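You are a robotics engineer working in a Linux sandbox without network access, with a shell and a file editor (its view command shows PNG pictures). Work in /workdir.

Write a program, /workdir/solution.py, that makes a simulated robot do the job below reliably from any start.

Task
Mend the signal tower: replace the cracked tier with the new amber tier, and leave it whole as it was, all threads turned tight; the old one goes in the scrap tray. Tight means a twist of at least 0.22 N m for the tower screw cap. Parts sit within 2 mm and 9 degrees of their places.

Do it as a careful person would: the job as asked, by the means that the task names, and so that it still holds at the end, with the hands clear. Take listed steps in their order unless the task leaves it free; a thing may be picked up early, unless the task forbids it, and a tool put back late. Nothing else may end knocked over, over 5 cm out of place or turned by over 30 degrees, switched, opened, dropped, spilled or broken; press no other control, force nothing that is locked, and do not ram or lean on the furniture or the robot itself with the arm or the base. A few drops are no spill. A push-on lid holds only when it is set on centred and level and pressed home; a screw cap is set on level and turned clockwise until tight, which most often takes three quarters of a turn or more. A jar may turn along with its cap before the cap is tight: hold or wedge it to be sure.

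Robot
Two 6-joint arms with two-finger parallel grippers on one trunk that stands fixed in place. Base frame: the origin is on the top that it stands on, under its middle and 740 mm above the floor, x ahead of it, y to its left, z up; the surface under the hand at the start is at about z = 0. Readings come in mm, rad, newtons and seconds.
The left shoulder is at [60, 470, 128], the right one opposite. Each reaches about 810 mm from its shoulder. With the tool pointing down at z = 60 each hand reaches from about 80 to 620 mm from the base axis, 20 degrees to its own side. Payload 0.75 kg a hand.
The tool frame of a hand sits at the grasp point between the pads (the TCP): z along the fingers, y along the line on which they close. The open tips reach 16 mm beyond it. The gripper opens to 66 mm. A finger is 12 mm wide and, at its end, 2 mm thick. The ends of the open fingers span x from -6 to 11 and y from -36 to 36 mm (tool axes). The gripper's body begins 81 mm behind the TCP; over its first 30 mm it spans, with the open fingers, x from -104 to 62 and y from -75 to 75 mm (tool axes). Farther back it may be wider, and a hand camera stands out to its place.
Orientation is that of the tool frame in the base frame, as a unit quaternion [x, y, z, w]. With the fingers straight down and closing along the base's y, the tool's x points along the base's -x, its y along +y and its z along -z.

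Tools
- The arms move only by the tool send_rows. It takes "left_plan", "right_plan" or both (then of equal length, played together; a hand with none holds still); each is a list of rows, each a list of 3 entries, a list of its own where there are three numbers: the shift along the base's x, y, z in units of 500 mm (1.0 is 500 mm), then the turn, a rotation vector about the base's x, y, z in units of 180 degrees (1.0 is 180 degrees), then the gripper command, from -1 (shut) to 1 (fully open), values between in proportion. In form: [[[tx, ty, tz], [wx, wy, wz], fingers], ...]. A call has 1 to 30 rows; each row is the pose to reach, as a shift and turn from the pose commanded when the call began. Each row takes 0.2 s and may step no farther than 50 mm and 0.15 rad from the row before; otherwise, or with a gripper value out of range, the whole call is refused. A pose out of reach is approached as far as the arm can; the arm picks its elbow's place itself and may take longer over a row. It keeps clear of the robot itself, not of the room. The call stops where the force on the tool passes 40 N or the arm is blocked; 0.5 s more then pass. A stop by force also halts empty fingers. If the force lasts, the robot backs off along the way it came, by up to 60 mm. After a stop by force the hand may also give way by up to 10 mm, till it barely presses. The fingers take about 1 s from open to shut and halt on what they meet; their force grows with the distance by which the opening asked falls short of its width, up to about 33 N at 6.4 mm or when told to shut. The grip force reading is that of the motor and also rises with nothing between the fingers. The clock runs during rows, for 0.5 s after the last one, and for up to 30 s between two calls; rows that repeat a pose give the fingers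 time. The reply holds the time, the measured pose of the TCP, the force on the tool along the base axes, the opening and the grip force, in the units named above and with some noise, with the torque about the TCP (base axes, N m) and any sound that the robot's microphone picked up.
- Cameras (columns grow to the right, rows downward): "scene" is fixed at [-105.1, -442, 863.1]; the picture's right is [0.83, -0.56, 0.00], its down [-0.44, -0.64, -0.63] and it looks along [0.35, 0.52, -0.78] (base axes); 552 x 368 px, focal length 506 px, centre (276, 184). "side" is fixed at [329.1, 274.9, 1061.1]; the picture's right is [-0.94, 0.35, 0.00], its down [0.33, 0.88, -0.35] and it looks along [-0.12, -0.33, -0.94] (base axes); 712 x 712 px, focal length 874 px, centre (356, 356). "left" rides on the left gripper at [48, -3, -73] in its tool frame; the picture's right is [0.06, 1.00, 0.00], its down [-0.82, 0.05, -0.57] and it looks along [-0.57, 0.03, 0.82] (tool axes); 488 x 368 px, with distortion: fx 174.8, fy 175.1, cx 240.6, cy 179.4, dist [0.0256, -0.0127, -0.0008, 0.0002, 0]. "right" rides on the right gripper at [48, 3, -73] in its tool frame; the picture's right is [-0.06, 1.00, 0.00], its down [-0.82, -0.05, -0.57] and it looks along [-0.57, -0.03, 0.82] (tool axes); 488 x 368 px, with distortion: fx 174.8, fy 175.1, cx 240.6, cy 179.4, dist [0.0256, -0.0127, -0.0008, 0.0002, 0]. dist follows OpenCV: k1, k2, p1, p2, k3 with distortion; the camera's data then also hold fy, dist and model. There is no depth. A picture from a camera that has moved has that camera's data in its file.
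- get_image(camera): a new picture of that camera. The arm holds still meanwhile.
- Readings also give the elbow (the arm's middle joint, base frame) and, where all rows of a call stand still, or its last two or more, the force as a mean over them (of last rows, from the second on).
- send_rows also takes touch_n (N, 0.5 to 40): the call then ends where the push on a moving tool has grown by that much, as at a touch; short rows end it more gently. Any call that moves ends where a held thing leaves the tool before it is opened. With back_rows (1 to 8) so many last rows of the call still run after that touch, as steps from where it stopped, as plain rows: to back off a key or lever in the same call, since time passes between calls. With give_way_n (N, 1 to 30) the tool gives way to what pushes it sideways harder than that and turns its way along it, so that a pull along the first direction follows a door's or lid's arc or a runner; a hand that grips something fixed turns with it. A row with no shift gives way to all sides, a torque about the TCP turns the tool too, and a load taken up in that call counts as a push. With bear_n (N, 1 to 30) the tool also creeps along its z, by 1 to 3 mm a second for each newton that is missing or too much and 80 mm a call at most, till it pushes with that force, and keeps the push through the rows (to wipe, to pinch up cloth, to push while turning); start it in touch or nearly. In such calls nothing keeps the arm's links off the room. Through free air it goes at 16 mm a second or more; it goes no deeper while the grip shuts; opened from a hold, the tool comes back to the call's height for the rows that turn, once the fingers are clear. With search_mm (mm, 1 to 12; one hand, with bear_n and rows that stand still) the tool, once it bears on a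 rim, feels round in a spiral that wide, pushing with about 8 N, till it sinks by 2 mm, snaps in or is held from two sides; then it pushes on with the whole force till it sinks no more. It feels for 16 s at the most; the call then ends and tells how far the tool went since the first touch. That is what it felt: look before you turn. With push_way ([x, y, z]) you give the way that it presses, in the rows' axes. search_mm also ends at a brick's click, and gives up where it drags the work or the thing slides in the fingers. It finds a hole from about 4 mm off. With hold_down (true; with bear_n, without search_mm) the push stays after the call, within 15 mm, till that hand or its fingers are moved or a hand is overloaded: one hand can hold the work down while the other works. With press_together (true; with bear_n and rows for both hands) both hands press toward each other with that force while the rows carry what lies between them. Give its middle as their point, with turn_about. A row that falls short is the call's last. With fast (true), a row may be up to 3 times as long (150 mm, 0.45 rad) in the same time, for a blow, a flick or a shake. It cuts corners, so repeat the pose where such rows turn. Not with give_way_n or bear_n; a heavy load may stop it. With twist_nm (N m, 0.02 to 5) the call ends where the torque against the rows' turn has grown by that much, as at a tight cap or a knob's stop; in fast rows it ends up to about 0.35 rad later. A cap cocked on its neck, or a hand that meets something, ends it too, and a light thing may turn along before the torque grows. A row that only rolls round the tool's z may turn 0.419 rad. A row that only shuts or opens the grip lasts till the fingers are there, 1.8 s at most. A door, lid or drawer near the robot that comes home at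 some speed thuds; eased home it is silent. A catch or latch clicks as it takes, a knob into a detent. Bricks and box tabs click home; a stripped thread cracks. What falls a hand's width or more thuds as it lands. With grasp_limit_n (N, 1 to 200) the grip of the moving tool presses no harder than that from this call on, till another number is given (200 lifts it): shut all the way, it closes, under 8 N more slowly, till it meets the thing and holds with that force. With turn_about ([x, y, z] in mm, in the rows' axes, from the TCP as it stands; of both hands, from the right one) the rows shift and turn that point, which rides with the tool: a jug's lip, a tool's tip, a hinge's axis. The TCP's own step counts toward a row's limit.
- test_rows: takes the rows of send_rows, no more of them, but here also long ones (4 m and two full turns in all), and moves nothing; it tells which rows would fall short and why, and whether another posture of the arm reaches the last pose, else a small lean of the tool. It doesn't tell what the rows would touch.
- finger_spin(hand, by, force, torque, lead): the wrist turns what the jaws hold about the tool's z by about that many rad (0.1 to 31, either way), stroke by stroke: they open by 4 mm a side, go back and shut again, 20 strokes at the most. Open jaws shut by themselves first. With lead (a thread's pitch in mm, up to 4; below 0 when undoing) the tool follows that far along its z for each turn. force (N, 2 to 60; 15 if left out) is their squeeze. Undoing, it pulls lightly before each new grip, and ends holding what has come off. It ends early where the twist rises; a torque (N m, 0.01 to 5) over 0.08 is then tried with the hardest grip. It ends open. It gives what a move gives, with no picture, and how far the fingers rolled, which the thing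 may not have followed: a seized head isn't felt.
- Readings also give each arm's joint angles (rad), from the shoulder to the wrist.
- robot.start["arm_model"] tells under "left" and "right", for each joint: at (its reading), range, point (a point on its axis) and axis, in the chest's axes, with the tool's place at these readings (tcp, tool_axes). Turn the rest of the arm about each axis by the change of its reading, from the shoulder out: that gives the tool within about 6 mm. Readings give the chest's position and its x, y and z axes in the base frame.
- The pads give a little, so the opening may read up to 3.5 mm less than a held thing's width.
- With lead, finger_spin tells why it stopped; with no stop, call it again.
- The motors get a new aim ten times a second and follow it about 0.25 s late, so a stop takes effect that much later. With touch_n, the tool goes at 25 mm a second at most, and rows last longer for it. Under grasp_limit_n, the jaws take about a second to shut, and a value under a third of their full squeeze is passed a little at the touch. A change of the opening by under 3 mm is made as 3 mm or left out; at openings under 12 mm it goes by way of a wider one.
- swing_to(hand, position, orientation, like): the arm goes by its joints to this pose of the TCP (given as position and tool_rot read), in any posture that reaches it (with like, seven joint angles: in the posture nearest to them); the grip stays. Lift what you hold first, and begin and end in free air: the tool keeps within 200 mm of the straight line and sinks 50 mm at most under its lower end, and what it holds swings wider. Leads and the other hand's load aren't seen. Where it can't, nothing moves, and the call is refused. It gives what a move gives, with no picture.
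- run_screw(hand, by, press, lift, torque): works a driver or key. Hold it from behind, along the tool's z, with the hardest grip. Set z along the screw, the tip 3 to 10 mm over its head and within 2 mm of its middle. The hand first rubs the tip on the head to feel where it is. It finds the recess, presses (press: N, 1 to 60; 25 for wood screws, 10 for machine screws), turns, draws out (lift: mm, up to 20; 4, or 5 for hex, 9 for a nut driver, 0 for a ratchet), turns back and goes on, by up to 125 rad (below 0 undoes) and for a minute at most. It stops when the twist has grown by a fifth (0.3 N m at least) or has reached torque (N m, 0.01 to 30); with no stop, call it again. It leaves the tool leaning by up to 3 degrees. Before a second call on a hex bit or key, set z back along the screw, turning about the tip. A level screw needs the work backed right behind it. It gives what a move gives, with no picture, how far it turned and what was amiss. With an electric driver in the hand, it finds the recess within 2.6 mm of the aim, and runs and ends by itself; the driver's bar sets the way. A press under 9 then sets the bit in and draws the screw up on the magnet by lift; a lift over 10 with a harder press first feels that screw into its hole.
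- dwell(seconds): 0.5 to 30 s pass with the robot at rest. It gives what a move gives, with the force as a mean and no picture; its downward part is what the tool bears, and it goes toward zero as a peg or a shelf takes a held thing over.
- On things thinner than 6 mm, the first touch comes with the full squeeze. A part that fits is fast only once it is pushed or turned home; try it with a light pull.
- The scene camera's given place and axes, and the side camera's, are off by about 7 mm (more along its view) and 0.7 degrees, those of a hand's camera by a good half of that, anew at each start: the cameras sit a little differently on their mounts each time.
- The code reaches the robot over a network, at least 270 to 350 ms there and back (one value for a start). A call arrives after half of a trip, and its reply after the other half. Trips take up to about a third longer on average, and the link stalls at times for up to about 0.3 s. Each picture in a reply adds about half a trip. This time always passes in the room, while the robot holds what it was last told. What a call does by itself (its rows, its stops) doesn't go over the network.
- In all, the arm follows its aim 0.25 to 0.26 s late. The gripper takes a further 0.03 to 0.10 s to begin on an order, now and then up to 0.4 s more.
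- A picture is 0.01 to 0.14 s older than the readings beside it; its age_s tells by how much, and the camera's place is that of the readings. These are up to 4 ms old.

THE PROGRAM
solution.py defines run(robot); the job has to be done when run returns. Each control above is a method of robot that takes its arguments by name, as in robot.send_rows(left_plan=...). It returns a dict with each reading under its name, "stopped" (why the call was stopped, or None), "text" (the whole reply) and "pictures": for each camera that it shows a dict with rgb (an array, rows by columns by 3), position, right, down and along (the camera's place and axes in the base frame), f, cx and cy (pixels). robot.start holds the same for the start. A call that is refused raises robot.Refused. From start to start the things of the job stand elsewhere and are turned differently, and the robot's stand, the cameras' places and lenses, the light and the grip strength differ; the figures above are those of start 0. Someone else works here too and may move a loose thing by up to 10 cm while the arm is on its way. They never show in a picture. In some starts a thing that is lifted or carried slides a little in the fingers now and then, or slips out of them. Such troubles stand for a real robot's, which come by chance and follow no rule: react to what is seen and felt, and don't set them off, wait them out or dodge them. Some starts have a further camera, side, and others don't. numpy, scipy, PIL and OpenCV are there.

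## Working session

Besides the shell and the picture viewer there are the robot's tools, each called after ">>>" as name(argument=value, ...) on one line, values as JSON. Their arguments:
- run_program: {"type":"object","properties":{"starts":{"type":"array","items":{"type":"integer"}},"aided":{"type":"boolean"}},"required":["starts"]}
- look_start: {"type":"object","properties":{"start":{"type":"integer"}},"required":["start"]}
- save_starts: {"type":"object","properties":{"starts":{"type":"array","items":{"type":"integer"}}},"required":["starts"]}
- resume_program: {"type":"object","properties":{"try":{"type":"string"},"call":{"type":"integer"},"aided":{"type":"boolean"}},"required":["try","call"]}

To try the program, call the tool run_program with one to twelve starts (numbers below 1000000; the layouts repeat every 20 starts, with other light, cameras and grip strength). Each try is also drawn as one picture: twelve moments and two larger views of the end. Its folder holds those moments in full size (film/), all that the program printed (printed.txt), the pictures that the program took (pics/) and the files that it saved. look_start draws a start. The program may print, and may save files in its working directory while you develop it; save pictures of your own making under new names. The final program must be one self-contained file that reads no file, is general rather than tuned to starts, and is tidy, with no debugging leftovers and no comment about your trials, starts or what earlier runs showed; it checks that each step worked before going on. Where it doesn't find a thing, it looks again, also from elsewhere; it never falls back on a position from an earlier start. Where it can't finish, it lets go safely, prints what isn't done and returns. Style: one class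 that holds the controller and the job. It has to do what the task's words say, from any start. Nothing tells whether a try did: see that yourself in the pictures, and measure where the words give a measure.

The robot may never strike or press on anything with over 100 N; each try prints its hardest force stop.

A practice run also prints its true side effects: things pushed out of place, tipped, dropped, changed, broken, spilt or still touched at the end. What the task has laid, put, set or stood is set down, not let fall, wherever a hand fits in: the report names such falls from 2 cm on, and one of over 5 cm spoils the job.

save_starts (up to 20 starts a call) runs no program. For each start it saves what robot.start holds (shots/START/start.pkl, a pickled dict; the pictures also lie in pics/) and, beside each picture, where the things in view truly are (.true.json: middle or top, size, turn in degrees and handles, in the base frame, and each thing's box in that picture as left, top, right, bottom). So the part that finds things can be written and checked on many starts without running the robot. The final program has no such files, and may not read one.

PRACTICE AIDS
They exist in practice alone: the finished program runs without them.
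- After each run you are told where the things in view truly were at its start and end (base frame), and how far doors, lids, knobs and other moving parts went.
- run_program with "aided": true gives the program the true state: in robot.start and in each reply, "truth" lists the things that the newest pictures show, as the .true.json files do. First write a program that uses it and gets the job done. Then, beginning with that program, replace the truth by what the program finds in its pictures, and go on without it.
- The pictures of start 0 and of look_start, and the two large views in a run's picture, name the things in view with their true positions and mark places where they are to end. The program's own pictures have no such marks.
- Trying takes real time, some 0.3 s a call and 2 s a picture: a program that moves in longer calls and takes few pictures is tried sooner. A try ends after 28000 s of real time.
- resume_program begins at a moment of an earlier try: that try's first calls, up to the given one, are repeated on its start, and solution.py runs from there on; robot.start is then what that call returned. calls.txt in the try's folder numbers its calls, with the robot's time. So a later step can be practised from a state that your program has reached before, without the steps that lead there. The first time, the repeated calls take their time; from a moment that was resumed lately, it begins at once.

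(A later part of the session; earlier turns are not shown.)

```bash
cd /workdir && wc -l dev/src/* && cat dev/src/a_head.py dev/src/b_kin.py dev/src/c_motion.py
```

```text
  162 dev/src/a_head.py
   87 dev/src/b_kin.py
  169 dev/src/c_motion.py
  266 dev/src/d_cam.py
  172 dev/src/e_find.py
  223 dev/src/f_plan.py
  273 dev/src/g_job.py
   18 dev/src/z_collect.py
 1370 total
"""Mend the signal tower: swap its cracked tier for the new amber one.

Lengths are in mm and angles in rad. A pose is a 4 x 4 matrix in the base frame.
A part's own frame lies in the middle of its foot, with z up and x toward its key.
"""
import itertools
from types import SimpleNamespace

import cv2
import numpy as np
from scipy.optimize import least_squares
from scipy.spatial.transform import Rotation

HANDS = ("left", "right")
JOINTS = [0, 1, 3, 4, 5, 6]
UP = np.array([0.0, 0.0, 1.0])
DEG = np.pi / 180

# The kit.
RADIUS = 26.5
CAP_TOP = 24.9
HOLE = 3.2
PITCH = 40
FIRST_SEAT = 42
ROD_TOP = 177
RECESS = 22.1
BAND = (9.5, 39.4)
BASE = (9.3, 48)
THREAD_PITCH = 1
TIGHT = 0.27
PLATE = (48.7, 55.5, 8)
LABEL = (32, 45.5, 26.6)
TRAY = (80, 60, 40)
TRAY_FLOOR = 4
HEIGHT = {"green": 46, "cracked": 46, "amber": 46, "red": 46, "cap": 18}
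LEVEL = {"green": 0, "cracked": 1, "amber": 1, "red": 2, "cap": 3}
COLOUR = {"green": "green", "cracked": "amber", "amber": "amber", "red": "red", "cap": "white"}

# The hand and its way of working.
FINGER = np.array([[9.33, 0.03, 16], [-0.93, -0.11, 16], [12.54, 11.16, -4], [-12.48, 3.14, -14]])
HAND_POINTS = np.array([[x, side * y, z] for side in (1, -1) for x, y, z in (
    (-3, 36, 18), (9, 36, 18), (-12, 47, -10), (12, 47, -10), (0, 61, -30), (-20, 75, -50), (20, 75, -50),
    (-30, 77, -81), (0, 77, -81), (30, 77, -81), (-30, 50, -81), (30, 50, -81), (-65, 30, -81),
    (-90, 35, -81), (-110, 25, -81), (-110, 8, -81), (-110, 25, -140), (45, 20, -58), (70, 20, -58),
    (70, 0, -58), (70, 20, -95), (40, 40, -150), (-40, 40, -150), (40, 40, -210), (-40, 40, -210))], float)
GRASP_HEIGHT = {"cracked": 34, "amber": 34, "red": 34, "cap": 23}
YAWS = np.arange(24) * 15 * DEG
LEANS = np.array([0, 12, 24, 36]) * DEG
TRAVEL_HEIGHT = 238
MAX_STRETCH = 0.989
MAX_HEADING = 150 * DEG

# Mixes of red, green and blue that rise where an edge is crossed into that colour.
CONTRAST = {
    "red": (1, -1, 0), "amber": (1, 0, -1), "green": (-1, 1, 0), "blue": (0, 0, 1),
    "white": (0.33, 0.33, 0.33), "dark": (-0.5, -0.5, 0), "black": (-0.33, -0.33, -0.33),
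}
TABLE_COLOUR = np.array([145, 130, 108], np.float32)

# The map of the table.
CELL = 4
GRID = np.stack(np.meshgrid(np.arange(-160, 641, CELL), np.arange(-560, 561, CELL), [0.0],
                            indexing="ij"), -1)[:, :, 0]


def turn(vector):
    """The rotation matrix of a rotation vector."""
    return Rotation.from_rotvec(vector).as_matrix()


def frame(position=(0, 0, 0), rotation=np.eye(3)):
    pose = np.eye(4)
    pose[:3, :3], pose[:3, 3] = rotation, position
    return pose


def upright(position, yaw):
    return frame(position, turn(yaw * UP))


def pointing_down(position, yaw, lean=0.0):
    """A tool pose whose camera looks toward yaw and whose fingers lean that way."""
    return frame(position, turn(yaw * UP) @ turn([0, np.pi - lean, 0]))


def moved(pose, shift, rotation=(0, 0, 0)):
    """The pose shifted, and turned about its own origin, along the base axes."""
    return frame(pose[:3, 3] + shift, turn(rotation) @ pose[:3, :3])


def at_height(pose, z):
    return moved(pose, (z - pose[2, 3]) * UP)


def gap(goal, pose):
    """The shift and the rotation vector that take pose to goal."""
    rotation = Rotation.from_matrix(goal[:3, :3] @ pose[:3, :3].T).as_rotvec()
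    return np.r_[goal[:3, 3] - pose[:3, 3], rotation]


def carry(pose, points):
    return points @ pose[:3, :3].T + pose[:3, 3]


def unit(vectors):
    return vectors / (np.linalg.norm(vectors, axis=-1, keepdims=True) + 1e-12)


def swing(a, b):
    """The shortest rotation vector from direction a to direction b."""
    axis = np.cross(unit(a), unit(b))
    return unit(axis) * np.arctan2(np.linalg.norm(axis), unit(a) @ unit(b))


def wrap(angle):
    return (angle + np.pi) % (2 * np.pi) - np.pi


def bearing(vectors):
    return np.arctan2(vectors[..., 1], vectors[..., 0])


def circle(radius, z, angles):
    angles = np.asarray(angles, float)
    return np.stack([radius * np.cos(angles), radius * np.sin(angles), z + 0 * angles], -1)


def ramp(values, low, high):
    return np.clip((values - low) / (high - low), 0, 1)


def arc_edge(radius, z, angles, outward, upward, contrast):
    """Edge points, a row each: place, tangent, the way into the colour and its contrast mix."""
    radial = circle(1, 0, angles)
    return np.c_[circle(radius, z, angles), np.cross(UP, radial), outward * radial + upward * UP,
                 np.tile(CONTRAST[contrast], (len(radial), 1))]


def line_edge(a, b, inward, count, contrast):
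    a, b = np.array(a, float), np.array(b, float)
    share = (np.arange(count)[:, None] + 0.5) / count
    return np.c_[a + share * (b - a), np.tile(np.r_[unit(b - a), inward, CONTRAST[contrast]], (count, 1))]


class TowerMender:
    """The controller of both arms, their eyes and the job."""

    def __init__(self, robot):
        self.robot = robot
        self.state = robot.start
        self.arms = {name: self.make_arm(name) for name in HANDS}
        self.fixed_cameras = {name: None for name in robot.start["pictures"] if name not in HANDS}
        self.gains = {}
        self.tower = None
        self.stack = ["green", "cracked", "red", "cap"]
        self.key = None
        self.tray = None
        self.poses = {}
        self.views = []
        self.bare = None
        self.false_leads = []

    # ------------------------------------------------------------------ kinematics

    def make_arm(self, name):
        model = self.state["arm_model"][name]
        chest = np.array(self.state["chest position"], float)
        points = np.array(model["point"])[JOINTS] + chest
        axes = unit(np.array(model["axis"])[JOINTS])
        twists = np.zeros((6, 4, 4))
        twists[:, :3, :3] = np.cross(np.eye(3), axes[:, None])
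        twists[:, :3, 3] = np.cross(points, axes)
        rotation = Rotation.from_matrix(np.array(model["tool_axes"]).T).as_matrix()
        home = frame(model["tcp"] + chest, rotation)
        shoulder, elbow, wrist = points[[1, 2, 4]]
        return SimpleNamespace(
            name=name, side=np.sign(shoulder[1]), at=np.array(model["at"])[JOINTS], home=home,
            points=points, axes=axes, twists=twists, shoulder=shoulder,
            span=np.linalg.norm(elbow - shoulder) + np.linalg.norm(wrist - elbow),
            hand_length=np.linalg.norm(home[:3, 3] - wrist),
            errors=np.zeros(12), offsets=np.zeros(6), given_mount=None, rough_mount=None, mount=None, sightings=[],
            lag_rising=np.radians([-0.1, 0.1, 0.05, -0.1, -0.15, -0.3]),
            lag_falling=np.radians([0.12, 2.15, 0.7, 0.15, 0.25, 0.3]),
            command=None, parked=False, fingers=1.0, held=None, grip=None, drag=0.0)

    @staticmethod
    def chain(arm, joints):
        """The motions of the base and of each link, away from the model's posture."""
        angles = (joints - arm.at)[:, None, None]
        steps = np.eye(4) + np.sin(angles) * arm.twists + (1 - np.cos(angles)) * arm.twists @ arm.twists
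        return np.array(list(itertools.accumulate(steps, np.matmul)))

    def forward(self, arm, joints):
        return self.chain(arm, joints)[-1] @ arm.home

    def jacobian(self, arm, joints):
        links = self.chain(arm, joints)
        axes = np.einsum("jab,jb->ja", links[:, :3, :3], arm.axes)
        points = np.einsum("jab,jb->ja", links[:, :3, :3], arm.points) + links[:, :3, 3]
        return np.c_[np.cross(axes, (links[-1] @ arm.home)[:3, 3] - points), axes].T

    def inverse(self, arm, pose, joints):
        """The joint angles near the given ones that put the tool at pose."""
        scale = np.array([1, 1, 1, 200, 200, 200])
        for _ in range(40):
            jacobian = self.jacobian(arm, joints) * scale[:, None]
            error = gap(pose, self.forward(arm, joints)) * scale
            step = np.linalg.solve(jacobian.T @ jacobian + 25 * np.eye(6), jacobian.T @ error)
            joints = joints + step / max(1, np.abs(step).max() / 0.3)
            if np.abs(step).max() < 1e-5:
                break
        return joints

    def reading(self, arm, what):
        return np.array(self.state[f"{arm.name}_{what}"], float)

    def read_pose(self, arm):
        return frame(self.reading(arm, "position"), Rotation.from_quat(self.reading(arm, "tool_rot")).as_matrix())

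    def joints(self, arm, pose=None):
        """The joint readings that go with a pose as the motors read it."""
        pose = self.read_pose(arm) if pose is None else pose
        return self.inverse(arm, pose, self.reading(arm, "joint angles")[JOINTS])

    def tool(self, arm):
        """Where the tool truly is."""
        return self.forward(arm, self.joints(arm) + arm.offsets)

    @staticmethod
    def wrist(arm, poses):
        """The wrist's place, seen from the shoulder."""
        return poses[..., :3, 3] - arm.hand_length * poses[..., :3, 2] - arm.shoulder

    def stretch(self, arm, poses):
        return np.linalg.norm(self.wrist(arm, poses), axis=-1) / arm.span

    def heading(self, arm, poses):
        """How far the hand is rolled from the middle of its range, anticlockwise from above."""
        return wrap(bearing(poses[..., :3, 1]) - np.pi / 2 - bearing(self.wrist(arm, poses)))

    def within_reach(self, arm, pose):
        """The pose, leaned about the TCP as far as the arm needs to reach it."""
        axis = unit(np.cross(pose[:3, 3] - arm.shoulder, UP))
        for _ in range(240):
            if self.stretch(arm, pose) <= MAX_STRETCH:
                return pose
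            pose = moved(pose, 0, axis * 0.25 * DEG)
        raise RuntimeError(f"a place is beyond the reach of the {arm.name} arm")

    # ------------------------------------------------------------------ motion

    def send(self, arm, poses, **options):
        """Play poses, given as the motors read them. Tells why the robot stopped, if it did."""
        self.views = []
        for first in range(0, len(poses), 30):
            batch = poses[first:first + 30]
            steps = [gap(pose, arm.command) for pose in batch]
            rows = [[(step[:3] / 500).tolist(), (step[3:] / np.pi).tolist(), arm.fingers] for step in steps]
            self.state = self.robot.send_rows(**{f"{arm.name}_plan": rows}, **options)
            arm.command = self.read_pose(arm) if "now the measured one" in self.state["text"] else batch[-1]
            if self.state["stopped"]:
                return self.state["stopped"]
        return None

    def anchor(self, arm, pose):
        """Go by the joints to a pose in free air, which makes the commanded pose known again."""
        like = np.zeros(7)
        like[JOINTS] = self.joints(arm)
        self.state = self.robot.swing_to(
            hand=arm.name, position=pose[:3, 3].tolist(), like=like.tolist(),
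            orientation=Rotation.from_matrix(pose[:3, :3]).as_quat().tolist())
        arm.command = pose

    def lag(self, arm):
        return self.joints(arm) - self.joints(arm, arm.command)

    def line(self, arm, start, goal, stride):
        """Poses along a straight line, rolling the way that the wrist's range allows."""
        shift = goal[:3, 3] - start[:3, 3]
        tilt = swing(start[:3, 2], goal[:3, 2])
        roll = bearing(((turn(tilt) @ start[:3, :3]).T @ goal[:3, :3])[:, 0])
        yaws = [self.heading(arm, pose) + bearing(self.wrist(arm, pose)) for pose in (start, goal)]
        roll += 2 * np.pi * np.round((yaws[0] - yaws[1] - roll) / (2 * np.pi))
        count = int(max(np.linalg.norm(shift) / stride, np.hypot(np.linalg.norm(tilt), roll) / 0.1)) + 1
        return [self.within_reach(arm, moved(start @ upright((0, 0, 0), roll * t), shift * t, tilt * t))
                for t in np.arange(1, count + 1) / count]

    def commands(self, arm, poses):
        """Commands for true poses, each joint ahead by the lag that friction gives it; and its last run."""
        joints, lag, run, commands = self.joints(arm), self.lag(arm), np.zeros(6), []
        for pose in poses:
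            step = self.inverse(arm, pose, joints + arm.offsets) - arm.offsets - joints
            run = np.where(step * run > 0, run + step, step)
            lag = np.where(step > 0, np.maximum(lag - 8 * step, np.minimum(arm.lag_rising, lag)),
                           np.minimum(lag - 8 * step, np.maximum(arm.lag_falling, lag)))
            joints = joints + step
            commands.append(self.forward(arm, joints - lag))
        return commands, run

    def play(self, arm, commands, rests=1):
        """Play commands and rest at the last. A stop, or the loss of the held part, is an error."""
        stopped = self.send(arm, self.spaced(arm, commands) + commands[-1:] * rests)
        if arm.held and (self.reading(arm, "grip_width") < 44 or "left the tool" in (stopped or "")):
            lost, arm.held = arm.held, None
            raise RuntimeError(f"the {lost} part slipped out of the fingers")
        if stopped:
            raise RuntimeError(f"the {arm.name} arm was stopped: {stopped}")

    @staticmethod
    def spaced(arm, commands):
        """The commands, with rows put in where a step would be too long for the robot."""
        rows = []
        for before, after in zip([arm.command] + commands, commands):
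            step = gap(after, before)
            count = int(max(np.linalg.norm(step[:3]) / 45, np.linalg.norm(step[3:]) / 0.14)) + 1
            rows += [moved(before, step[:3] * i / count, step[3:] * i / count) for i in range(1, count + 1)]
        return rows

    def move(self, arm, goal, stride=25, free=True):
        """Go straight to a pose. A move through free air also teaches the joints' lag."""
        poses = self.line(arm, self.tool(arm), goal, stride)
        commands, run = self.commands(arm, poses)
        stretched = self.stretch(arm, poses[-1]) > 0.96
        self.play(arm, commands, 5 if stretched else 1)
        if np.linalg.norm(gap(poses[-1], self.tool(arm))[:3]) > 18:
            raise RuntimeError(f"the {arm.name} arm fell short of its aim")
        if free and not stretched:
            lag, limit = self.lag(arm), 0.3 * DEG
            arm.lag_rising += (run > 0.02) * np.clip(0.5 * (lag - arm.lag_rising), -limit, limit)
            arm.lag_falling += (run < -0.02) * np.clip(0.5 * (lag - arm.lag_falling), -limit, limit)

    def rise(self, arm):
        here = self.tool(arm)
        if here[2, 3] < TRAVEL_HEIGHT - 8:
            self.move(arm, at_height(here, TRAVEL_HEIGHT))

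    def travel(self, arm, goal):
        """Go up, across above everything, and down to a pose."""
        for other in self.arms.values():
            if other is not arm and not other.parked:
                self.park(other)
        arm.parked = False
        self.rise(arm)
        self.move(arm, at_height(goal, max(goal[2, 3], TRAVEL_HEIGHT)))
        if goal[2, 3] < TRAVEL_HEIGHT:
            self.move(arm, goal)

    def park(self, arm):
        """Stand aside, looking at the tower."""
        place = np.array([230, arm.side * 340, 330])
        aim = np.array([230, 0, 0]) if self.tower is None else self.tower[:3, 3]
        pose = pointing_down(place, bearing(aim - place), 22 * DEG)
        if arm.command is not None:
            self.rise(arm)
            self.move(arm, pose)
        self.anchor(arm, self.forward(arm, self.inverse(arm, pose, self.joints(arm)) - arm.offsets))
        arm.parked = True

    def push(self, arm):
        return self.reading(arm, "contact_force")[2]

    def feel(self, arm, goal, force=6):
        """Go up or down to a pose in short steps, till something resists. Tells how far is left."""
        here = self.tool(arm)
        way = np.sign(goal[2, 3] - here[2, 3])
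        poses = self.line(arm, here, goal, 2)
        drag = arm.drag if way < 0 else 6
        for pose, command in zip(poses, self.commands(arm, poses)[0]):
            self.play(arm, [command], 5 if self.stretch(arm, pose) > 0.96 else 2)
            behind, resistance = way * (pose[2, 3] - self.tool(arm)[2, 3]), -way * self.push(arm) - drag
            if behind > 6 or (behind > 0.5 and resistance > force) or resistance > 2 * force:
                break
        return way * (goal[2, 3] - self.tool(arm)[2, 3])

    def settle(self, arm, goal, tolerance=(0.5, 0.5, 1.2, 0.009, 0.009, 0.015)):
        """Home in on a pose by the few joints whose smallest sure steps help most."""
        goal, tolerance = self.within_reach(arm, goal), np.array(tolerance)
        least = np.radians([0.15, 0.3, 0.25, 0.25, 0.25, 0.3])
        scatter = np.radians([0.05, 0.1, 0.08, 0.08, 0.08, 0.15])
        stretched = self.stretch(arm, goal) > 0.96
        miss = gap(goal, self.tool(arm))
        if np.linalg.norm(miss[:3]) > 5 or np.linalg.norm(miss[3:]) > 0.04:
            self.move(arm, goal)
        for _ in range(8):
            joints, error = self.joints(arm), gap(goal, self.tool(arm)) / tolerance
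            jacobian = self.jacobian(arm, joints + arm.offsets) / tolerance[:, None]
            best, step = error @ error, None
            if best < 2:
                return
            for used in np.array(list(itertools.product([True, False], repeat=6))[:-1]):
                wanted = np.zeros(6)
                wanted[used] = np.linalg.lstsq(jacobian[:, used], error, rcond=None)[0]
                trial = np.sign(wanted) * np.maximum(np.abs(wanted), least)
                cost = np.sum((error - jacobian @ trial) ** 2) + np.sum((jacobian * scatter)[:, used] ** 2)
                if cost < best:
                    best, step = cost, trial
            if step is None:
                return
            lag = np.select([step > 0, step < 0], [arm.lag_rising, arm.lag_falling],
                            (arm.lag_rising + arm.lag_falling) / 2)
            command = self.forward(arm, joints + step - lag)
            self.play(arm, [command], 5 if stretched else 1)
            if not stretched:
                made = self.joints(arm) - joints
                change = np.where(np.abs(made) < least / 4, -np.sign(step) * least / 2, 0.3 * (made - step))
                arm.lag_rising += (step > 0) * np.clip(change, -least, least)
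                arm.lag_falling += (step < 0) * np.clip(change, -least, least)

    def grip(self, arm, fingers):
        arm.fingers = fingers
        self.send(arm, [arm.command] * 2)

    def roll(self, arm, angle, sink=0.0, **options):
        """Turn a hand that points down about its own axis, anticlockwise from above."""
        count = int(abs(angle) / (8 * DEG)) + 1
        return self.send(arm, [arm.command @ upright(sink * t * UP, -angle * t)
                               for t in np.arange(1, count + 1) / count], **options)
```

```bash
cd /workdir && cat dev/src/d_cam.py dev/src/e_find.py
```

```text
    # ------------------------------------------------------------------ cameras

    def look(self, camera, picture=None):
        """A view: the picture, balanced on the table's colour, with the camera's best known pose."""
        if picture is None:
            picture = self.robot.get_image(camera=camera)["pictures"][camera]
        axes = Rotation.from_matrix(np.array([picture[key] for key in ("right", "down", "along")]).T)
        view = SimpleNamespace(
            camera=camera, pose=frame(picture["position"], axes.as_matrix()),
            image=cv2.GaussianBlur(picture["rgb"].astype(np.float32), (0, 0), 0.6),
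            open=np.ones(picture["rgb"].shape[:2], np.float32),
            focal=np.array([picture["f"], picture.get("fy", picture["f"])]),
            centre=np.array([picture["cx"], picture["cy"]]) - 0.5,
            distortion=picture.get("dist", np.zeros(5)), maps={})
        if camera in HANDS:
            self.mount_view(self.arms[camera], view)
        elif self.fixed_cameras[camera] is not None:
            view.pose = self.fixed_cameras[camera]
        if camera not in self.gains:
            self.gains[camera] = TABLE_COLOUR / self.table_colour(view)
        view.image *= self.gains[camera]
        if camera in HANDS and self.arms[camera].held:
            self.check_held(self.arms[camera], view)
        return view

    def mount_view(self, arm, view):
        """Place a hand's view by the calibrated arm, and blank its fingers."""
        width = self.reading(arm, "grip_width")
        fingers = [(FINGER + [0, width / 2, 0]) * [1, side, 1] for side in (1, -1)]
        if arm.given_mount is None:
            arm.given_mount = np.linalg.inv(self.read_pose(arm)) @ view.pose
        view.joints = self.joints(arm, view.pose @ np.linalg.inv(arm.given_mount))
        if arm.mount is None:
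            arm.mount = arm.rough_mount = self.find_mount(arm, view, fingers)
        view.pose = arm.mount
        for near, far, near_root, far_root in fingers:
            outline = self.project(view, np.array([near, far, near_root, far_root]))
            rays = outline[:2] + 600 * unit(outline[2:] - outline[:2])
            self.blank(view, np.r_[outline[:2], rays, [[rays[0, 0], rays[1, 1]]]])
        view.pose = self.forward(arm, view.joints + arm.offsets) @ arm.mount

    def find_mount(self, arm, view, fingers):
        """Where the camera truly sits on the hand, told by the fingertips in its picture."""
        edges = []
        for corners in fingers:
            for a, b, start, end in ((0, 1, 0.2, 0.8), (0, 2, 0.1, 1), (1, 3, 0.1, 1)):
                a, b = corners[a], corners[b]
                edges.append(line_edge(a + start * (b - a), a + end * (b - a),
                                       unit(corners.mean(0) - (a + b) / 2), 9, "black"))
        edges = np.vstack(edges)
        view.pose = arm.given_mount
        shifts = np.mgrid[-12:13, -12:13, -21:22:1.5].reshape(3, -1).T @ view.pose[:3, :3].T
        fit = self.register(view, lambda eye: edges, np.eye(4), [20, 20, 20, 1e-5, 1e-5, 1e-5], shifts, (3, 2))
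        return np.linalg.inv(fit.pose) @ view.pose if fit.quality > 0.5 else view.pose

    def table_colour(self, view):
        ground = GRID[(np.abs(GRID[..., 0] - 200) < 200) & (np.abs(GRID[..., 1]) < 400)]
        pixels = self.project(view, ground)
        colours = self.sample(view.image, pixels)[self.sample(view.open, pixels) > 0.99]
        brightness = colours.sum(1)
        low, high = np.percentile(brightness, [45, 85])
        return np.median(colours[(brightness >= low) & (brightness <= high)], axis=0)

    @staticmethod
    def project(view, points):
        local = (points - view.pose[:3, 3]) @ view.pose[:3, :3]
        depth = np.maximum(local[..., 2], 1e-3)
        x, y = local[..., 0] / depth, local[..., 1] / depth
        r2 = np.minimum(x * x + y * y, 4)
        k1, k2, p1, p2, k3 = view.distortion
        radial = 1 + r2 * (k1 + r2 * (k2 + r2 * k3))
        bent = np.stack([x * radial + 2 * p1 * x * y + p2 * (r2 + 2 * x * x),
                         y * radial + 2 * p2 * x * y + p1 * (r2 + 2 * y * y)], -1)
        return np.clip(bent * view.focal + view.centre, -2000, 2000)

    @staticmethod
    def sample(image, pixels):
        """The image's values at pixels of any shape; zero outside it."""
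        flat = pixels.reshape(-1, 2).astype(np.float32)
        padded = np.resize(flat, (len(flat) // 1024 + 1, 1024, 2))
        values = cv2.remap(image, padded, None, cv2.INTER_LINEAR).reshape(-1, *image.shape[2:])
        return values[:len(flat)].reshape(pixels.shape[:-1] + image.shape[2:])

    @staticmethod
    def blank(view, pixels):
        """Leave what lies within these pixels out of account."""
        hull = cv2.convexHull(np.round(pixels).astype(np.int32))
        cv2.fillConvexPoly(view.open, hull, 0)
        cv2.polylines(view.open, [hull], True, 0, 7)

    # ------------------------------------------------------------------ fitting edges

    def edge_pixels(self, view, pose, edges):
        """Where edges lie in the picture, with their tangents and their normals into the colour."""
        pixels, ahead, inside = (self.project(view, carry(pose, edges[:, :3] + 0.2 * step))
                                 for step in (0, edges[:, 3:6], edges[:, 6:9]))
        tangents = unit(ahead - pixels)
        normals = tangents[:, ::-1] * [-1, 1]
        return pixels, tangents, normals * np.sign(np.sum((inside - pixels) * normals, 1, keepdims=True))

    def edge_scores(self, view, pose, edges, shifts):
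        """How well the edges lie on the picture's, for each shift of the pose."""
        smooth = cv2.GaussianBlur(view.image, (0, 0), 1.2)
        normals = self.edge_pixels(view, pose, edges)[2]
        pixels = self.project(view, carry(pose, edges[:, :3]) + shifts[:, None])
        rise = self.sample(smooth, pixels + normals) - self.sample(smooth, pixels - normals)
        rise = np.clip(np.sum(rise * edges[:, 9:], -1), -4, 14) * (self.sample(view.open, pixels) > 0.99)
        return rise.mean(1)

    def find_edges(self, view, pose, edges, reach):
        """For each edge point: the step found within reach pixels, its normal and its weight."""
        pixels, tangents, normals = self.edge_pixels(view, pose, edges)
        across = np.arange(-reach - 1, reach + 1.01, 0.25)
        strips = (pixels[:, None, None] + normals[:, None, None] * across[:, None, None]
                  + tangents[:, None, None] * np.array([[-1], [0], [1]]))
        profile = np.einsum("nslc,nc->ns", self.sample(view.image, strips), edges[:, 9:]) / 3
        rise, across = profile[:, 8:] - profile[:, :-8], across[4:-4]
        peaks = (rise[:, 2:-2] >= rise[:, 1:-3]) & (rise[:, 2:-2] >= rise[:, 3:-1])
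        merit = rise[:, 2:-2] * peaks * np.exp(-0.5 * (across[2:-2] / reach) ** 2)
        index, rows = np.argmax(merit, 1) + 2, np.arange(len(edges))
        before, peak, after = (rise[rows, index + k] for k in (-2, 0, 2))
        fraction = np.clip(0.5 * (before - after) / np.minimum(before - 2 * peak + after, -1e-6), -1, 1)
        found = pixels + normals * (across[index] + 0.5 * fraction)[:, None]
        seen = self.sample(view.open, strips).min((1, 2)) > 0.99
        return found, normals, seen * (merit.max(1) > 6) * np.minimum(1, peak / 20), seen

    def register(self, view, outline, guess, spread, shifts, reaches=(5, 3, 2, 2)):
        """Fit the pose of a thing whose outline(eye) gives its edges as seen from eye.

        spread tells how far the guess may be off along and about the base axes.
        The fit starts from the likeliest of the shifts, and from others if that one ends badly.
        """
        def edges_at(pose):
            return outline(carry(np.linalg.inv(pose), view.pose[:3, 3]))

        def misses(step, edges, found, normals, weights):
            pixels = self.project(view, carry(moved(guess, step[:3], step[3:]), edges[:, :3]))
            return np.r_[np.sum((pixels - found) * normals, 1) * weights, 0.6 * step / spread]

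        def refine(step):
            for reach in reaches:
                pose = moved(guess, step[:3], step[3:])
                edges = edges_at(pose)
                found, normals, weights, seen = self.find_edges(view, pose, edges, reach)
                result = least_squares(misses, step, args=(edges, found, normals, weights), x_scale="jac",
                                       loss=self.forgiving_loss, f_scale=reach / 4, max_nfev=25)
                step = result.x
            good = (weights > 0) & (np.abs(result.fun[:-6]) < 0.8 * weights)
            return SimpleNamespace(
                pose=moved(guess, step[:3], step[3:]), quality=good.sum() / max(seen.sum(), 0.3 * len(seen)),
                covariance=0.6 ** 2 * np.linalg.inv(result.jac.T @ result.jac))

        scores, fits = self.edge_scores(view, guess, edges_at(guess), shifts), []
        while len(fits) < 3 and not any(fit.quality > 0.7 for fit in fits):
            shift = shifts[np.argmax(scores)]
            scores[np.linalg.norm(shifts - shift, axis=1) < 3.5] = -np.inf
            fits.append(refine(np.r_[shift, 0, 0, 0]))
        return max(fits, key=lambda fit: fit.quality)

    @staticmethod
    def forgiving_loss(squares):
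        """Cauchy's loss for the edges, and plain squares for the six terms of the prior."""
        loss = np.array([np.log1p(squares), 1 / (1 + squares), np.zeros(len(squares))])
        loss[0, -6:], loss[1, -6:] = squares[-6:], 1
        return loss

    @staticmethod
    def facing(eye):
        """The bearing of eye from a part's axis, and half the arc of the side that it sees."""
        return bearing(eye), np.arccos(min(1, (RADIUS + 0.5) / np.hypot(eye[0], eye[1])))

    def side_edges(self, name, eye, foot=0):
        """The edges of a tier's coloured band, or of the cap's foot."""
        middle, half = self.facing(eye)
        angles = middle + half * np.linspace(-0.85, 0.85, 17)
        if half < 0.3:
            return []
        if name == "cap":
            return [arc_edge(RADIUS, foot, angles, 0, 1, "blue")]
        colour = COLOUR[name]
        edges = [arc_edge(RADIUS, foot + BAND[0], angles, 0, 1, colour),
                 arc_edge(RADIUS, foot + BAND[1], angles, 0, -1, colour)]
        for radial in circle(1, 0, [middle - half, middle + half]):
            flank = (RADIUS + 0.5) * radial + foot * UP
            edges.append(line_edge(flank + 13 * UP, flank + 37 * UP, -radial, 5, colour))
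        return edges

    def top_edges(self, name, eye, foot=0):
        """The far edge of a part's top, and the near edge of a tier's recess."""
        middle, half = self.facing(eye)
        far = middle + np.pi + (np.pi - half - 0.1) * np.linspace(-1, 1, 49)
        if name == "cap":
            return [arc_edge(CAP_TOP, foot + HEIGHT[name], far, -1, 0, "blue")]
        return [arc_edge(RECESS, foot + HEIGHT[name], middle + np.linspace(-1.2, 1.2, 21), 1, 0, "white"),
                arc_edge(RADIUS, foot + HEIGHT[name], far[::2], -1, 0, "dark")]

    def part_outline(self, name):
        """The edges of a part seen from close by, where a tier also shows its hole and all its rim."""
        def outline(eye):
            edges = self.side_edges(name, eye) + self.top_edges(name, eye)
            if name != "cap":
                edges.append(arc_edge(RECESS, HEIGHT[name], bearing(-eye) + np.linspace(-1, 1, 13), 1, 0, "white"))
            if name != "cap" and name not in self.stack:
                edges.append(arc_edge(HOLE, BAND[1], YAWS[::2], -1, 0, COLOUR[name]))
            return np.vstack(edges)
        return outline

    def tower_outline(self, eye):
        """The edges of the plate, its label, the white base and the stack."""
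        x, y, z = PLATE
        inner, outer, half_length = LABEL
        plate = [line_edge((inner, -24, z), (inner, 24, z), (1, 0, 0), 10, "white"),
                 line_edge((outer, -24, z), (outer, 24, z), (-1, 0, 0), 10, "white")]
        for side in (1, -1):
            low_x, low_y = z * (side * eye[0] < x), z * (side * eye[1] < y)
            plate += [line_edge((side * x, -46, low_x), (side * x, 46, low_x), (-side, 0, 0), 16, "dark"),
                      line_edge((-39, side * y, low_y), (39, side * y, low_y), (0, -side, 0), 14, "dark"),
                      line_edge((inner + 2, side * half_length, z), (outer - 2, side * half_length, z),
                                (0, -side, 0), 3, "white")]
        plate = np.vstack(plate)
        sight = plate[:, None, :3] + np.linspace(0, 1, 200)[:, None] * (eye - plate[:, None, :3])
        behind = (np.hypot(sight[..., 0], sight[..., 1]) < RADIUS + 3) & (sight[..., 2] < self.stack_top() + 2)
        edges = [plate[~behind.any(1)]]
        middle, half = self.facing(eye)
        if half > 0.3:
            angles = middle + half * np.linspace(-0.85, 0.85, 17)
            edges += [arc_edge(RADIUS, BASE[0], angles, 0, 1, "white"), arc_edge(RADIUS, BASE[1], angles, 0, -1, "white")]
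        for name in self.stack:
            edges += self.side_edges(name, eye, self.seat(name))
        return np.vstack(edges + self.top_edges(self.stack[-1], eye, self.seat(self.stack[-1])))

    @staticmethod
    def seat(name):
        """The height of a part's foot on the rod. A tier's foot reaches into the tier below."""
        return FIRST_SEAT + PITCH * LEVEL[name] + (HEIGHT["green"] - PITCH if name == "cap" else 0)

    def stack_top(self):
        return self.seat(self.stack[-1]) + HEIGHT[self.stack[-1]]

    def key_yaw(self, view, pose):
        """How far a tier's brass key lies from the x axis of pose; None where no key shows."""
        angles = np.arange(360) * DEG
        pixels = self.project(view, carry(pose, np.array([circle(r, HEIGHT["amber"], angles) for r in (15, 17, 19)])))
        red, yellow, light = (self.sample(tint, pixels) for tint in self.tints(view))
        brass = (ramp(yellow, 0, 0.5) * np.exp(light)).mean(0)
        window = np.arange(-14, 15)
        sums = brass[(np.arange(360)[:, None] + window[7:-7]) % 360].mean(1)
        if sums.max() < 0.08:
            return None
        around = np.argmax(sums) + window
        return np.average(around, weights=ramp(brass[around % 360] / sums.max(), 0.2, 0.7)) * DEG

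    def check_held(self, arm, view):
        """Measure how the held part sits in the fingers, then blank it in the view."""
        name, camera, unblanked = arm.held, view.pose, view.open
        view.pose, view.open = arm.mount, np.ones_like(view.open)
        shifts = np.mgrid[-8:9, -2:3, -8:15].reshape(3, -1).T * 1.0
        fit = self.register(view, self.part_outline(name), arm.grip, [3, 1.5, 4, 0.7 * DEG, 3 * DEG, 0.7 * DEG], shifts)
        key = 0 if name == "cap" else self.key_yaw(view, fit.pose)
        view.grip_seen = fit.quality > 0.45 and key is not None
        if view.grip_seen:
            arm.grip = fit.pose @ upright((0, 0, 0), key)
        view.open, hull = unblanked, np.vstack([circle(RADIUS + 1, z, YAWS) for z in (0, HEIGHT[name])])
        self.blank(view, self.project(view, carry(arm.grip, hull)))
        view.pose = camera

    # ------------------------------------------------------------------ finding things by colour

    @staticmethod
    def tints(view):
        """For each pixel its redness, yellowness and lightness, as logarithms relative to the table."""
        logs = np.log((view.image + 8) / (TABLE_COLOUR + 8))
        return logs[..., 0] - logs[..., 1], logs[..., 1] - logs[..., 2], logs.mean(-1)

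    def colour_map(self, view, colour):
        """How surely each pixel has this colour, from 0 to 1."""
        if colour not in view.maps:
            red, yellow, light = self.tints(view)
            view.maps.update(
                red=ramp(red, 0.25, 0.6) * ramp(red - 2 * yellow, 0.2, 0.5),
                amber=ramp(yellow, 0.2, 0.5) * ramp(red, 0, 0.12),
                green=ramp(-red, 0.2, 0.5) * ramp(yellow, -0.05, 0.1),
                white=ramp(light - 1.5 * (red + yellow), 0.25, 0.5) * ramp(-red - yellow, 0.06, 0.15),
                dark=ramp(-light, 0.45, 0.9) * ramp(-np.abs(red) - np.abs(yellow), -0.6, -0.4))
        return view.maps[colour]

    def match(self, view, pattern, places, yaws=None):
        """How well a pattern fits at each place, turned by yaws or else toward the camera.

        A pattern lists groups of points with the colour that they have, or lack.
        """
        yaws = bearing(view.pose[:3, 3] - places) if yaws is None else yaws
        along, across = circle(1, 0, yaws)[..., None, :], circle(1, 0, yaws + np.pi / 2)[..., None, :]
        score = 1.0
        for points, colour, present in pattern:
            world = places[..., None, :] + points[:, :1] * along + points[:, 1:2] * across + points[:, 2:] * UP
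            share = self.sample(self.colour_map(view, colour) * view.open, self.project(view, world)).mean(-1)
            score = score * (share if present else 1 - share)
        return score

    @staticmethod
    def band(foot):
        """Points on the half of a tier's coloured band that faces along x."""
        return np.vstack([circle(RADIUS, foot + z, np.linspace(-0.8, 0.8, 4)) for z in (18, 32)])

    def part_pattern(self, name):
        if name == "cap":
            return [(circle(17, 15, np.arange(6) * 60 * DEG), "white", True),
                    (circle(36, 0, np.linspace(-1.8, 1.8, 7)), "white", False),
                    (circle(36, 18, np.linspace(1.6, 2 * np.pi - 1.6, 6)), "white", False)]
        return [(self.band(0), COLOUR[name], True),
                (circle(13, 46, np.arange(6) * 60 * DEG), "dark", True),
                (circle(38, 25, [-1.9, -1.3, 1.3, 1.9]), COLOUR[name], False)]

    def agreed_scores(self, scores):
        """The mean of the two best views, each allowed to be a cell off."""
        kernel = np.ones((3, 3), np.uint8)
        eased = [0.3 * score + 0.7 * cv2.dilate(score, kernel) for score in np.float32(scores)]
        return np.sort(eased, axis=0)[-2:].mean(0)

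    @staticmethod
    def peak(scores):
        """The place on the table where the scores are highest, and the score there."""
        scores = cv2.GaussianBlur(np.float32(scores), (0, 0), 0.8)
        return GRID[np.unravel_index(np.argmax(scores), scores.shape)].astype(float), float(scores.max())

    @staticmethod
    def distances(place):
        return np.linalg.norm(GRID[..., :2] - place[:2], axis=-1)

    def find_tower(self, views):
        """The tower's pose, roughly: its place by the stack's colours, its yaw by the plate's edges."""
        pattern = [(self.band(self.seat(name)), COLOUR[name], True) for name in self.stack[:-1]]
        found = [self.peak(self.match(view, pattern, GRID)) for view in views]
        place = max(found, key=lambda item: item[1])[0]
        sure = [(view, spot) for view, (spot, score) in zip(views, found)
                if score > 0.15 and np.linalg.norm(spot - place) < 90]
        if not sure:
            return None
        yaws, votes = np.arange(60) * 6 * DEG, np.zeros(60)
        shifts = np.mgrid[-10:11:2.5, -10:11:2.5, -8:9:4].reshape(3, -1).T
        for (view, spot), index in itertools.product(sure, range(60)):
            pose = upright(spot, yaws[index])
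            edges = self.tower_outline(carry(np.linalg.inv(pose), view.pose[:3, 3]))
            votes[index] += self.edge_scores(view, pose, edges, shifts).max()
        return upright(sure[0][1], yaws[np.argmax(votes)])

    def find_tray(self, views):
        """The tray's pose: the rectangle of its size that is reddest inside and least so around."""
        offsets = np.stack(np.meshgrid(*[np.arange(-34, 35) * CELL] * 2, indexing="ij"), -1)
        best = (None, 0.7)
        for view in views:
            layers = np.dstack([self.colour_map(view, "red") * view.open, view.open])
            layers = self.sample(layers, self.project(view, GRID + TRAY[2] / 2 * UP))
            for yaw in np.arange(0, 180, 6) * DEG:
                beyond = np.max(np.abs(offsets @ turn(yaw * UP)[:2, :2]) - TRAY[:2], axis=-1)
                sums = [cv2.filter2D(layers, -1, zone / zone.sum(), borderType=cv2.BORDER_CONSTANT)
                        for zone in (ramp(-beyond, -6, 6), ramp(beyond, 6, 18) * (beyond < 34))]
                inside, around = (both[..., 0] / np.maximum(both[..., 1], 0.6) for both in sums)
                place, score = self.peak(inside - around)
                if score > best[1]:
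                    best = (upright(place, yaw), score)
        return best[0]

    def beyond_tray(self, places):
        """How far places lie outside the tray's walls."""
        return np.max(np.abs(carry(np.linalg.inv(self.tray), places)[..., :2]) - TRAY[:2], axis=-1)

    def bare_table(self, view):
        """The cells of the map that this view shows as bare: wide, smooth and of the table's colour."""
        red, yellow, light = (cv2.GaussianBlur(tint, (0, 0), 1.2) for tint in self.tints(view))
        slope = np.hypot(*np.gradient(light)) + np.hypot(*np.gradient(red + yellow))
        plain = (slope < 0.035) & (np.abs(red) < 0.12) & (np.abs(yellow) < 0.2) & (light > -0.9) & (view.open > 0)
        plain = cv2.morphologyEx(np.uint8(plain), cv2.MORPH_OPEN, np.ones((3, 3), np.uint8))
        labels = cv2.connectedComponents(plain, connectivity=4)[1]
        sizes = np.bincount(labels.ravel())
        warmth = np.bincount(labels.ravel(), (red + yellow).ravel()) / np.maximum(sizes, 1)
        table = (sizes > 400) & (warmth > np.where(sizes > 6000, -0.08, -0.03))
        bare = np.float32(table[labels] & (plain > 0) & (red + yellow > -0.13))
        return self.sample(bare, self.project(view, GRID)) > 0.5

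    # ------------------------------------------------------------------ calibration

    def sight_tower(self, view, doubt):
        """Fit the tower in a view where it may be doubt mm off, and correct that camera by it."""
        middle = self.tower[:3, 3] + 60 * UP
        sight = unit(middle - view.pose[:3, 3])
        sideways = unit(np.cross(sight, UP))
        shifts = np.mgrid[-1:1:49j, -1:1:49j].reshape(2, -1).T @ [sideways, np.cross(sideways, sight)] * doubt
        fit = self.register(view, self.tower_outline, self.tower, [40, 40, 40, 0.07, 0.07, 0.07], shifts,
                            (5, 3, 2, 2) if doubt > 10 else (3, 2, 2))
        if fit.quality < 0.5:
            return False
        if view.camera in HANDS:
            arm = self.arms[view.camera]
            depth = 0.012 * (self.tower[:3, 3] + self.stack_top() * UP - view.pose[:3, 3])
            fit.covariance[:3, :3] += np.outer(depth, depth)
            fit.pose, fit.joints, fit.eye = np.linalg.inv(view.pose) @ fit.pose, view.joints, view.pose
            elsewhere = [old for old in arm.sightings if np.abs(old.joints - view.joints).max() > 8 * DEG]
            arm.sightings = elsewhere + [fit]
            self.calibrate()
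            view.pose = self.forward(arm, view.joints + arm.offsets) @ arm.mount
        else:
            view.pose = moved(view.pose, 0, swing(fit.pose[:3, 3] + 60 * fit.pose[:3, 2] - view.pose[:3, 3], sight))
            self.fixed_cameras[view.camera] = view.pose
        return True

    def calibrate(self):
        """Fit the joints' offsets, the cameras' mounts and the tower's place to all sightings.

        Each arm's newest sighting counts most, so that the model is best where the arm now is.
        """
        arms = list(self.arms.values())
        spread = np.r_[[1.5 * DEG] * 6, [0.8] * 3, [0.4 * DEG] * 3]
        weights = {}
        for arm in arms:
            for fit in arm.sightings:
                lever = np.eye(6)
                lever[:3, 3:] = np.cross(np.eye(3), fit.eye[:3, 3] - self.tower[:3, 3])
                slack = np.repeat((0.2, 0.1 * DEG) if fit is arm.sightings[-1] else (1.5, 0.3 * DEG), 3)
                weights[id(fit)] = np.linalg.inv(np.linalg.cholesky(fit.covariance + lever * slack ** 2 @ lever.T))

        def misses(values):
            self.tower = upright((*values[:2], 0), values[2])
            terms = []
            for arm, errors in zip(arms, values[3:].reshape(2, 12)):
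                arm.errors, arm.offsets = errors.copy(), errors[:6].copy()
                if arm.sightings:
                    arm.mount = moved(arm.rough_mount, errors[6:9], errors[9:])
                terms.append(errors / spread)
                for fit in arm.sightings:
                    seen = self.forward(arm, fit.joints + arm.offsets) @ arm.mount @ fit.pose
                    terms.append(weights[id(fit)] @ gap(self.tower, seen))
            return np.concatenate(terms)

        values = np.r_[self.tower[:2, 3], bearing(self.tower[:3, 0]), arms[0].errors, arms[1].errors]
        misses(least_squares(misses, values, x_scale=np.r_[1, 1, DEG, spread, spread], max_nfev=5).x)
```

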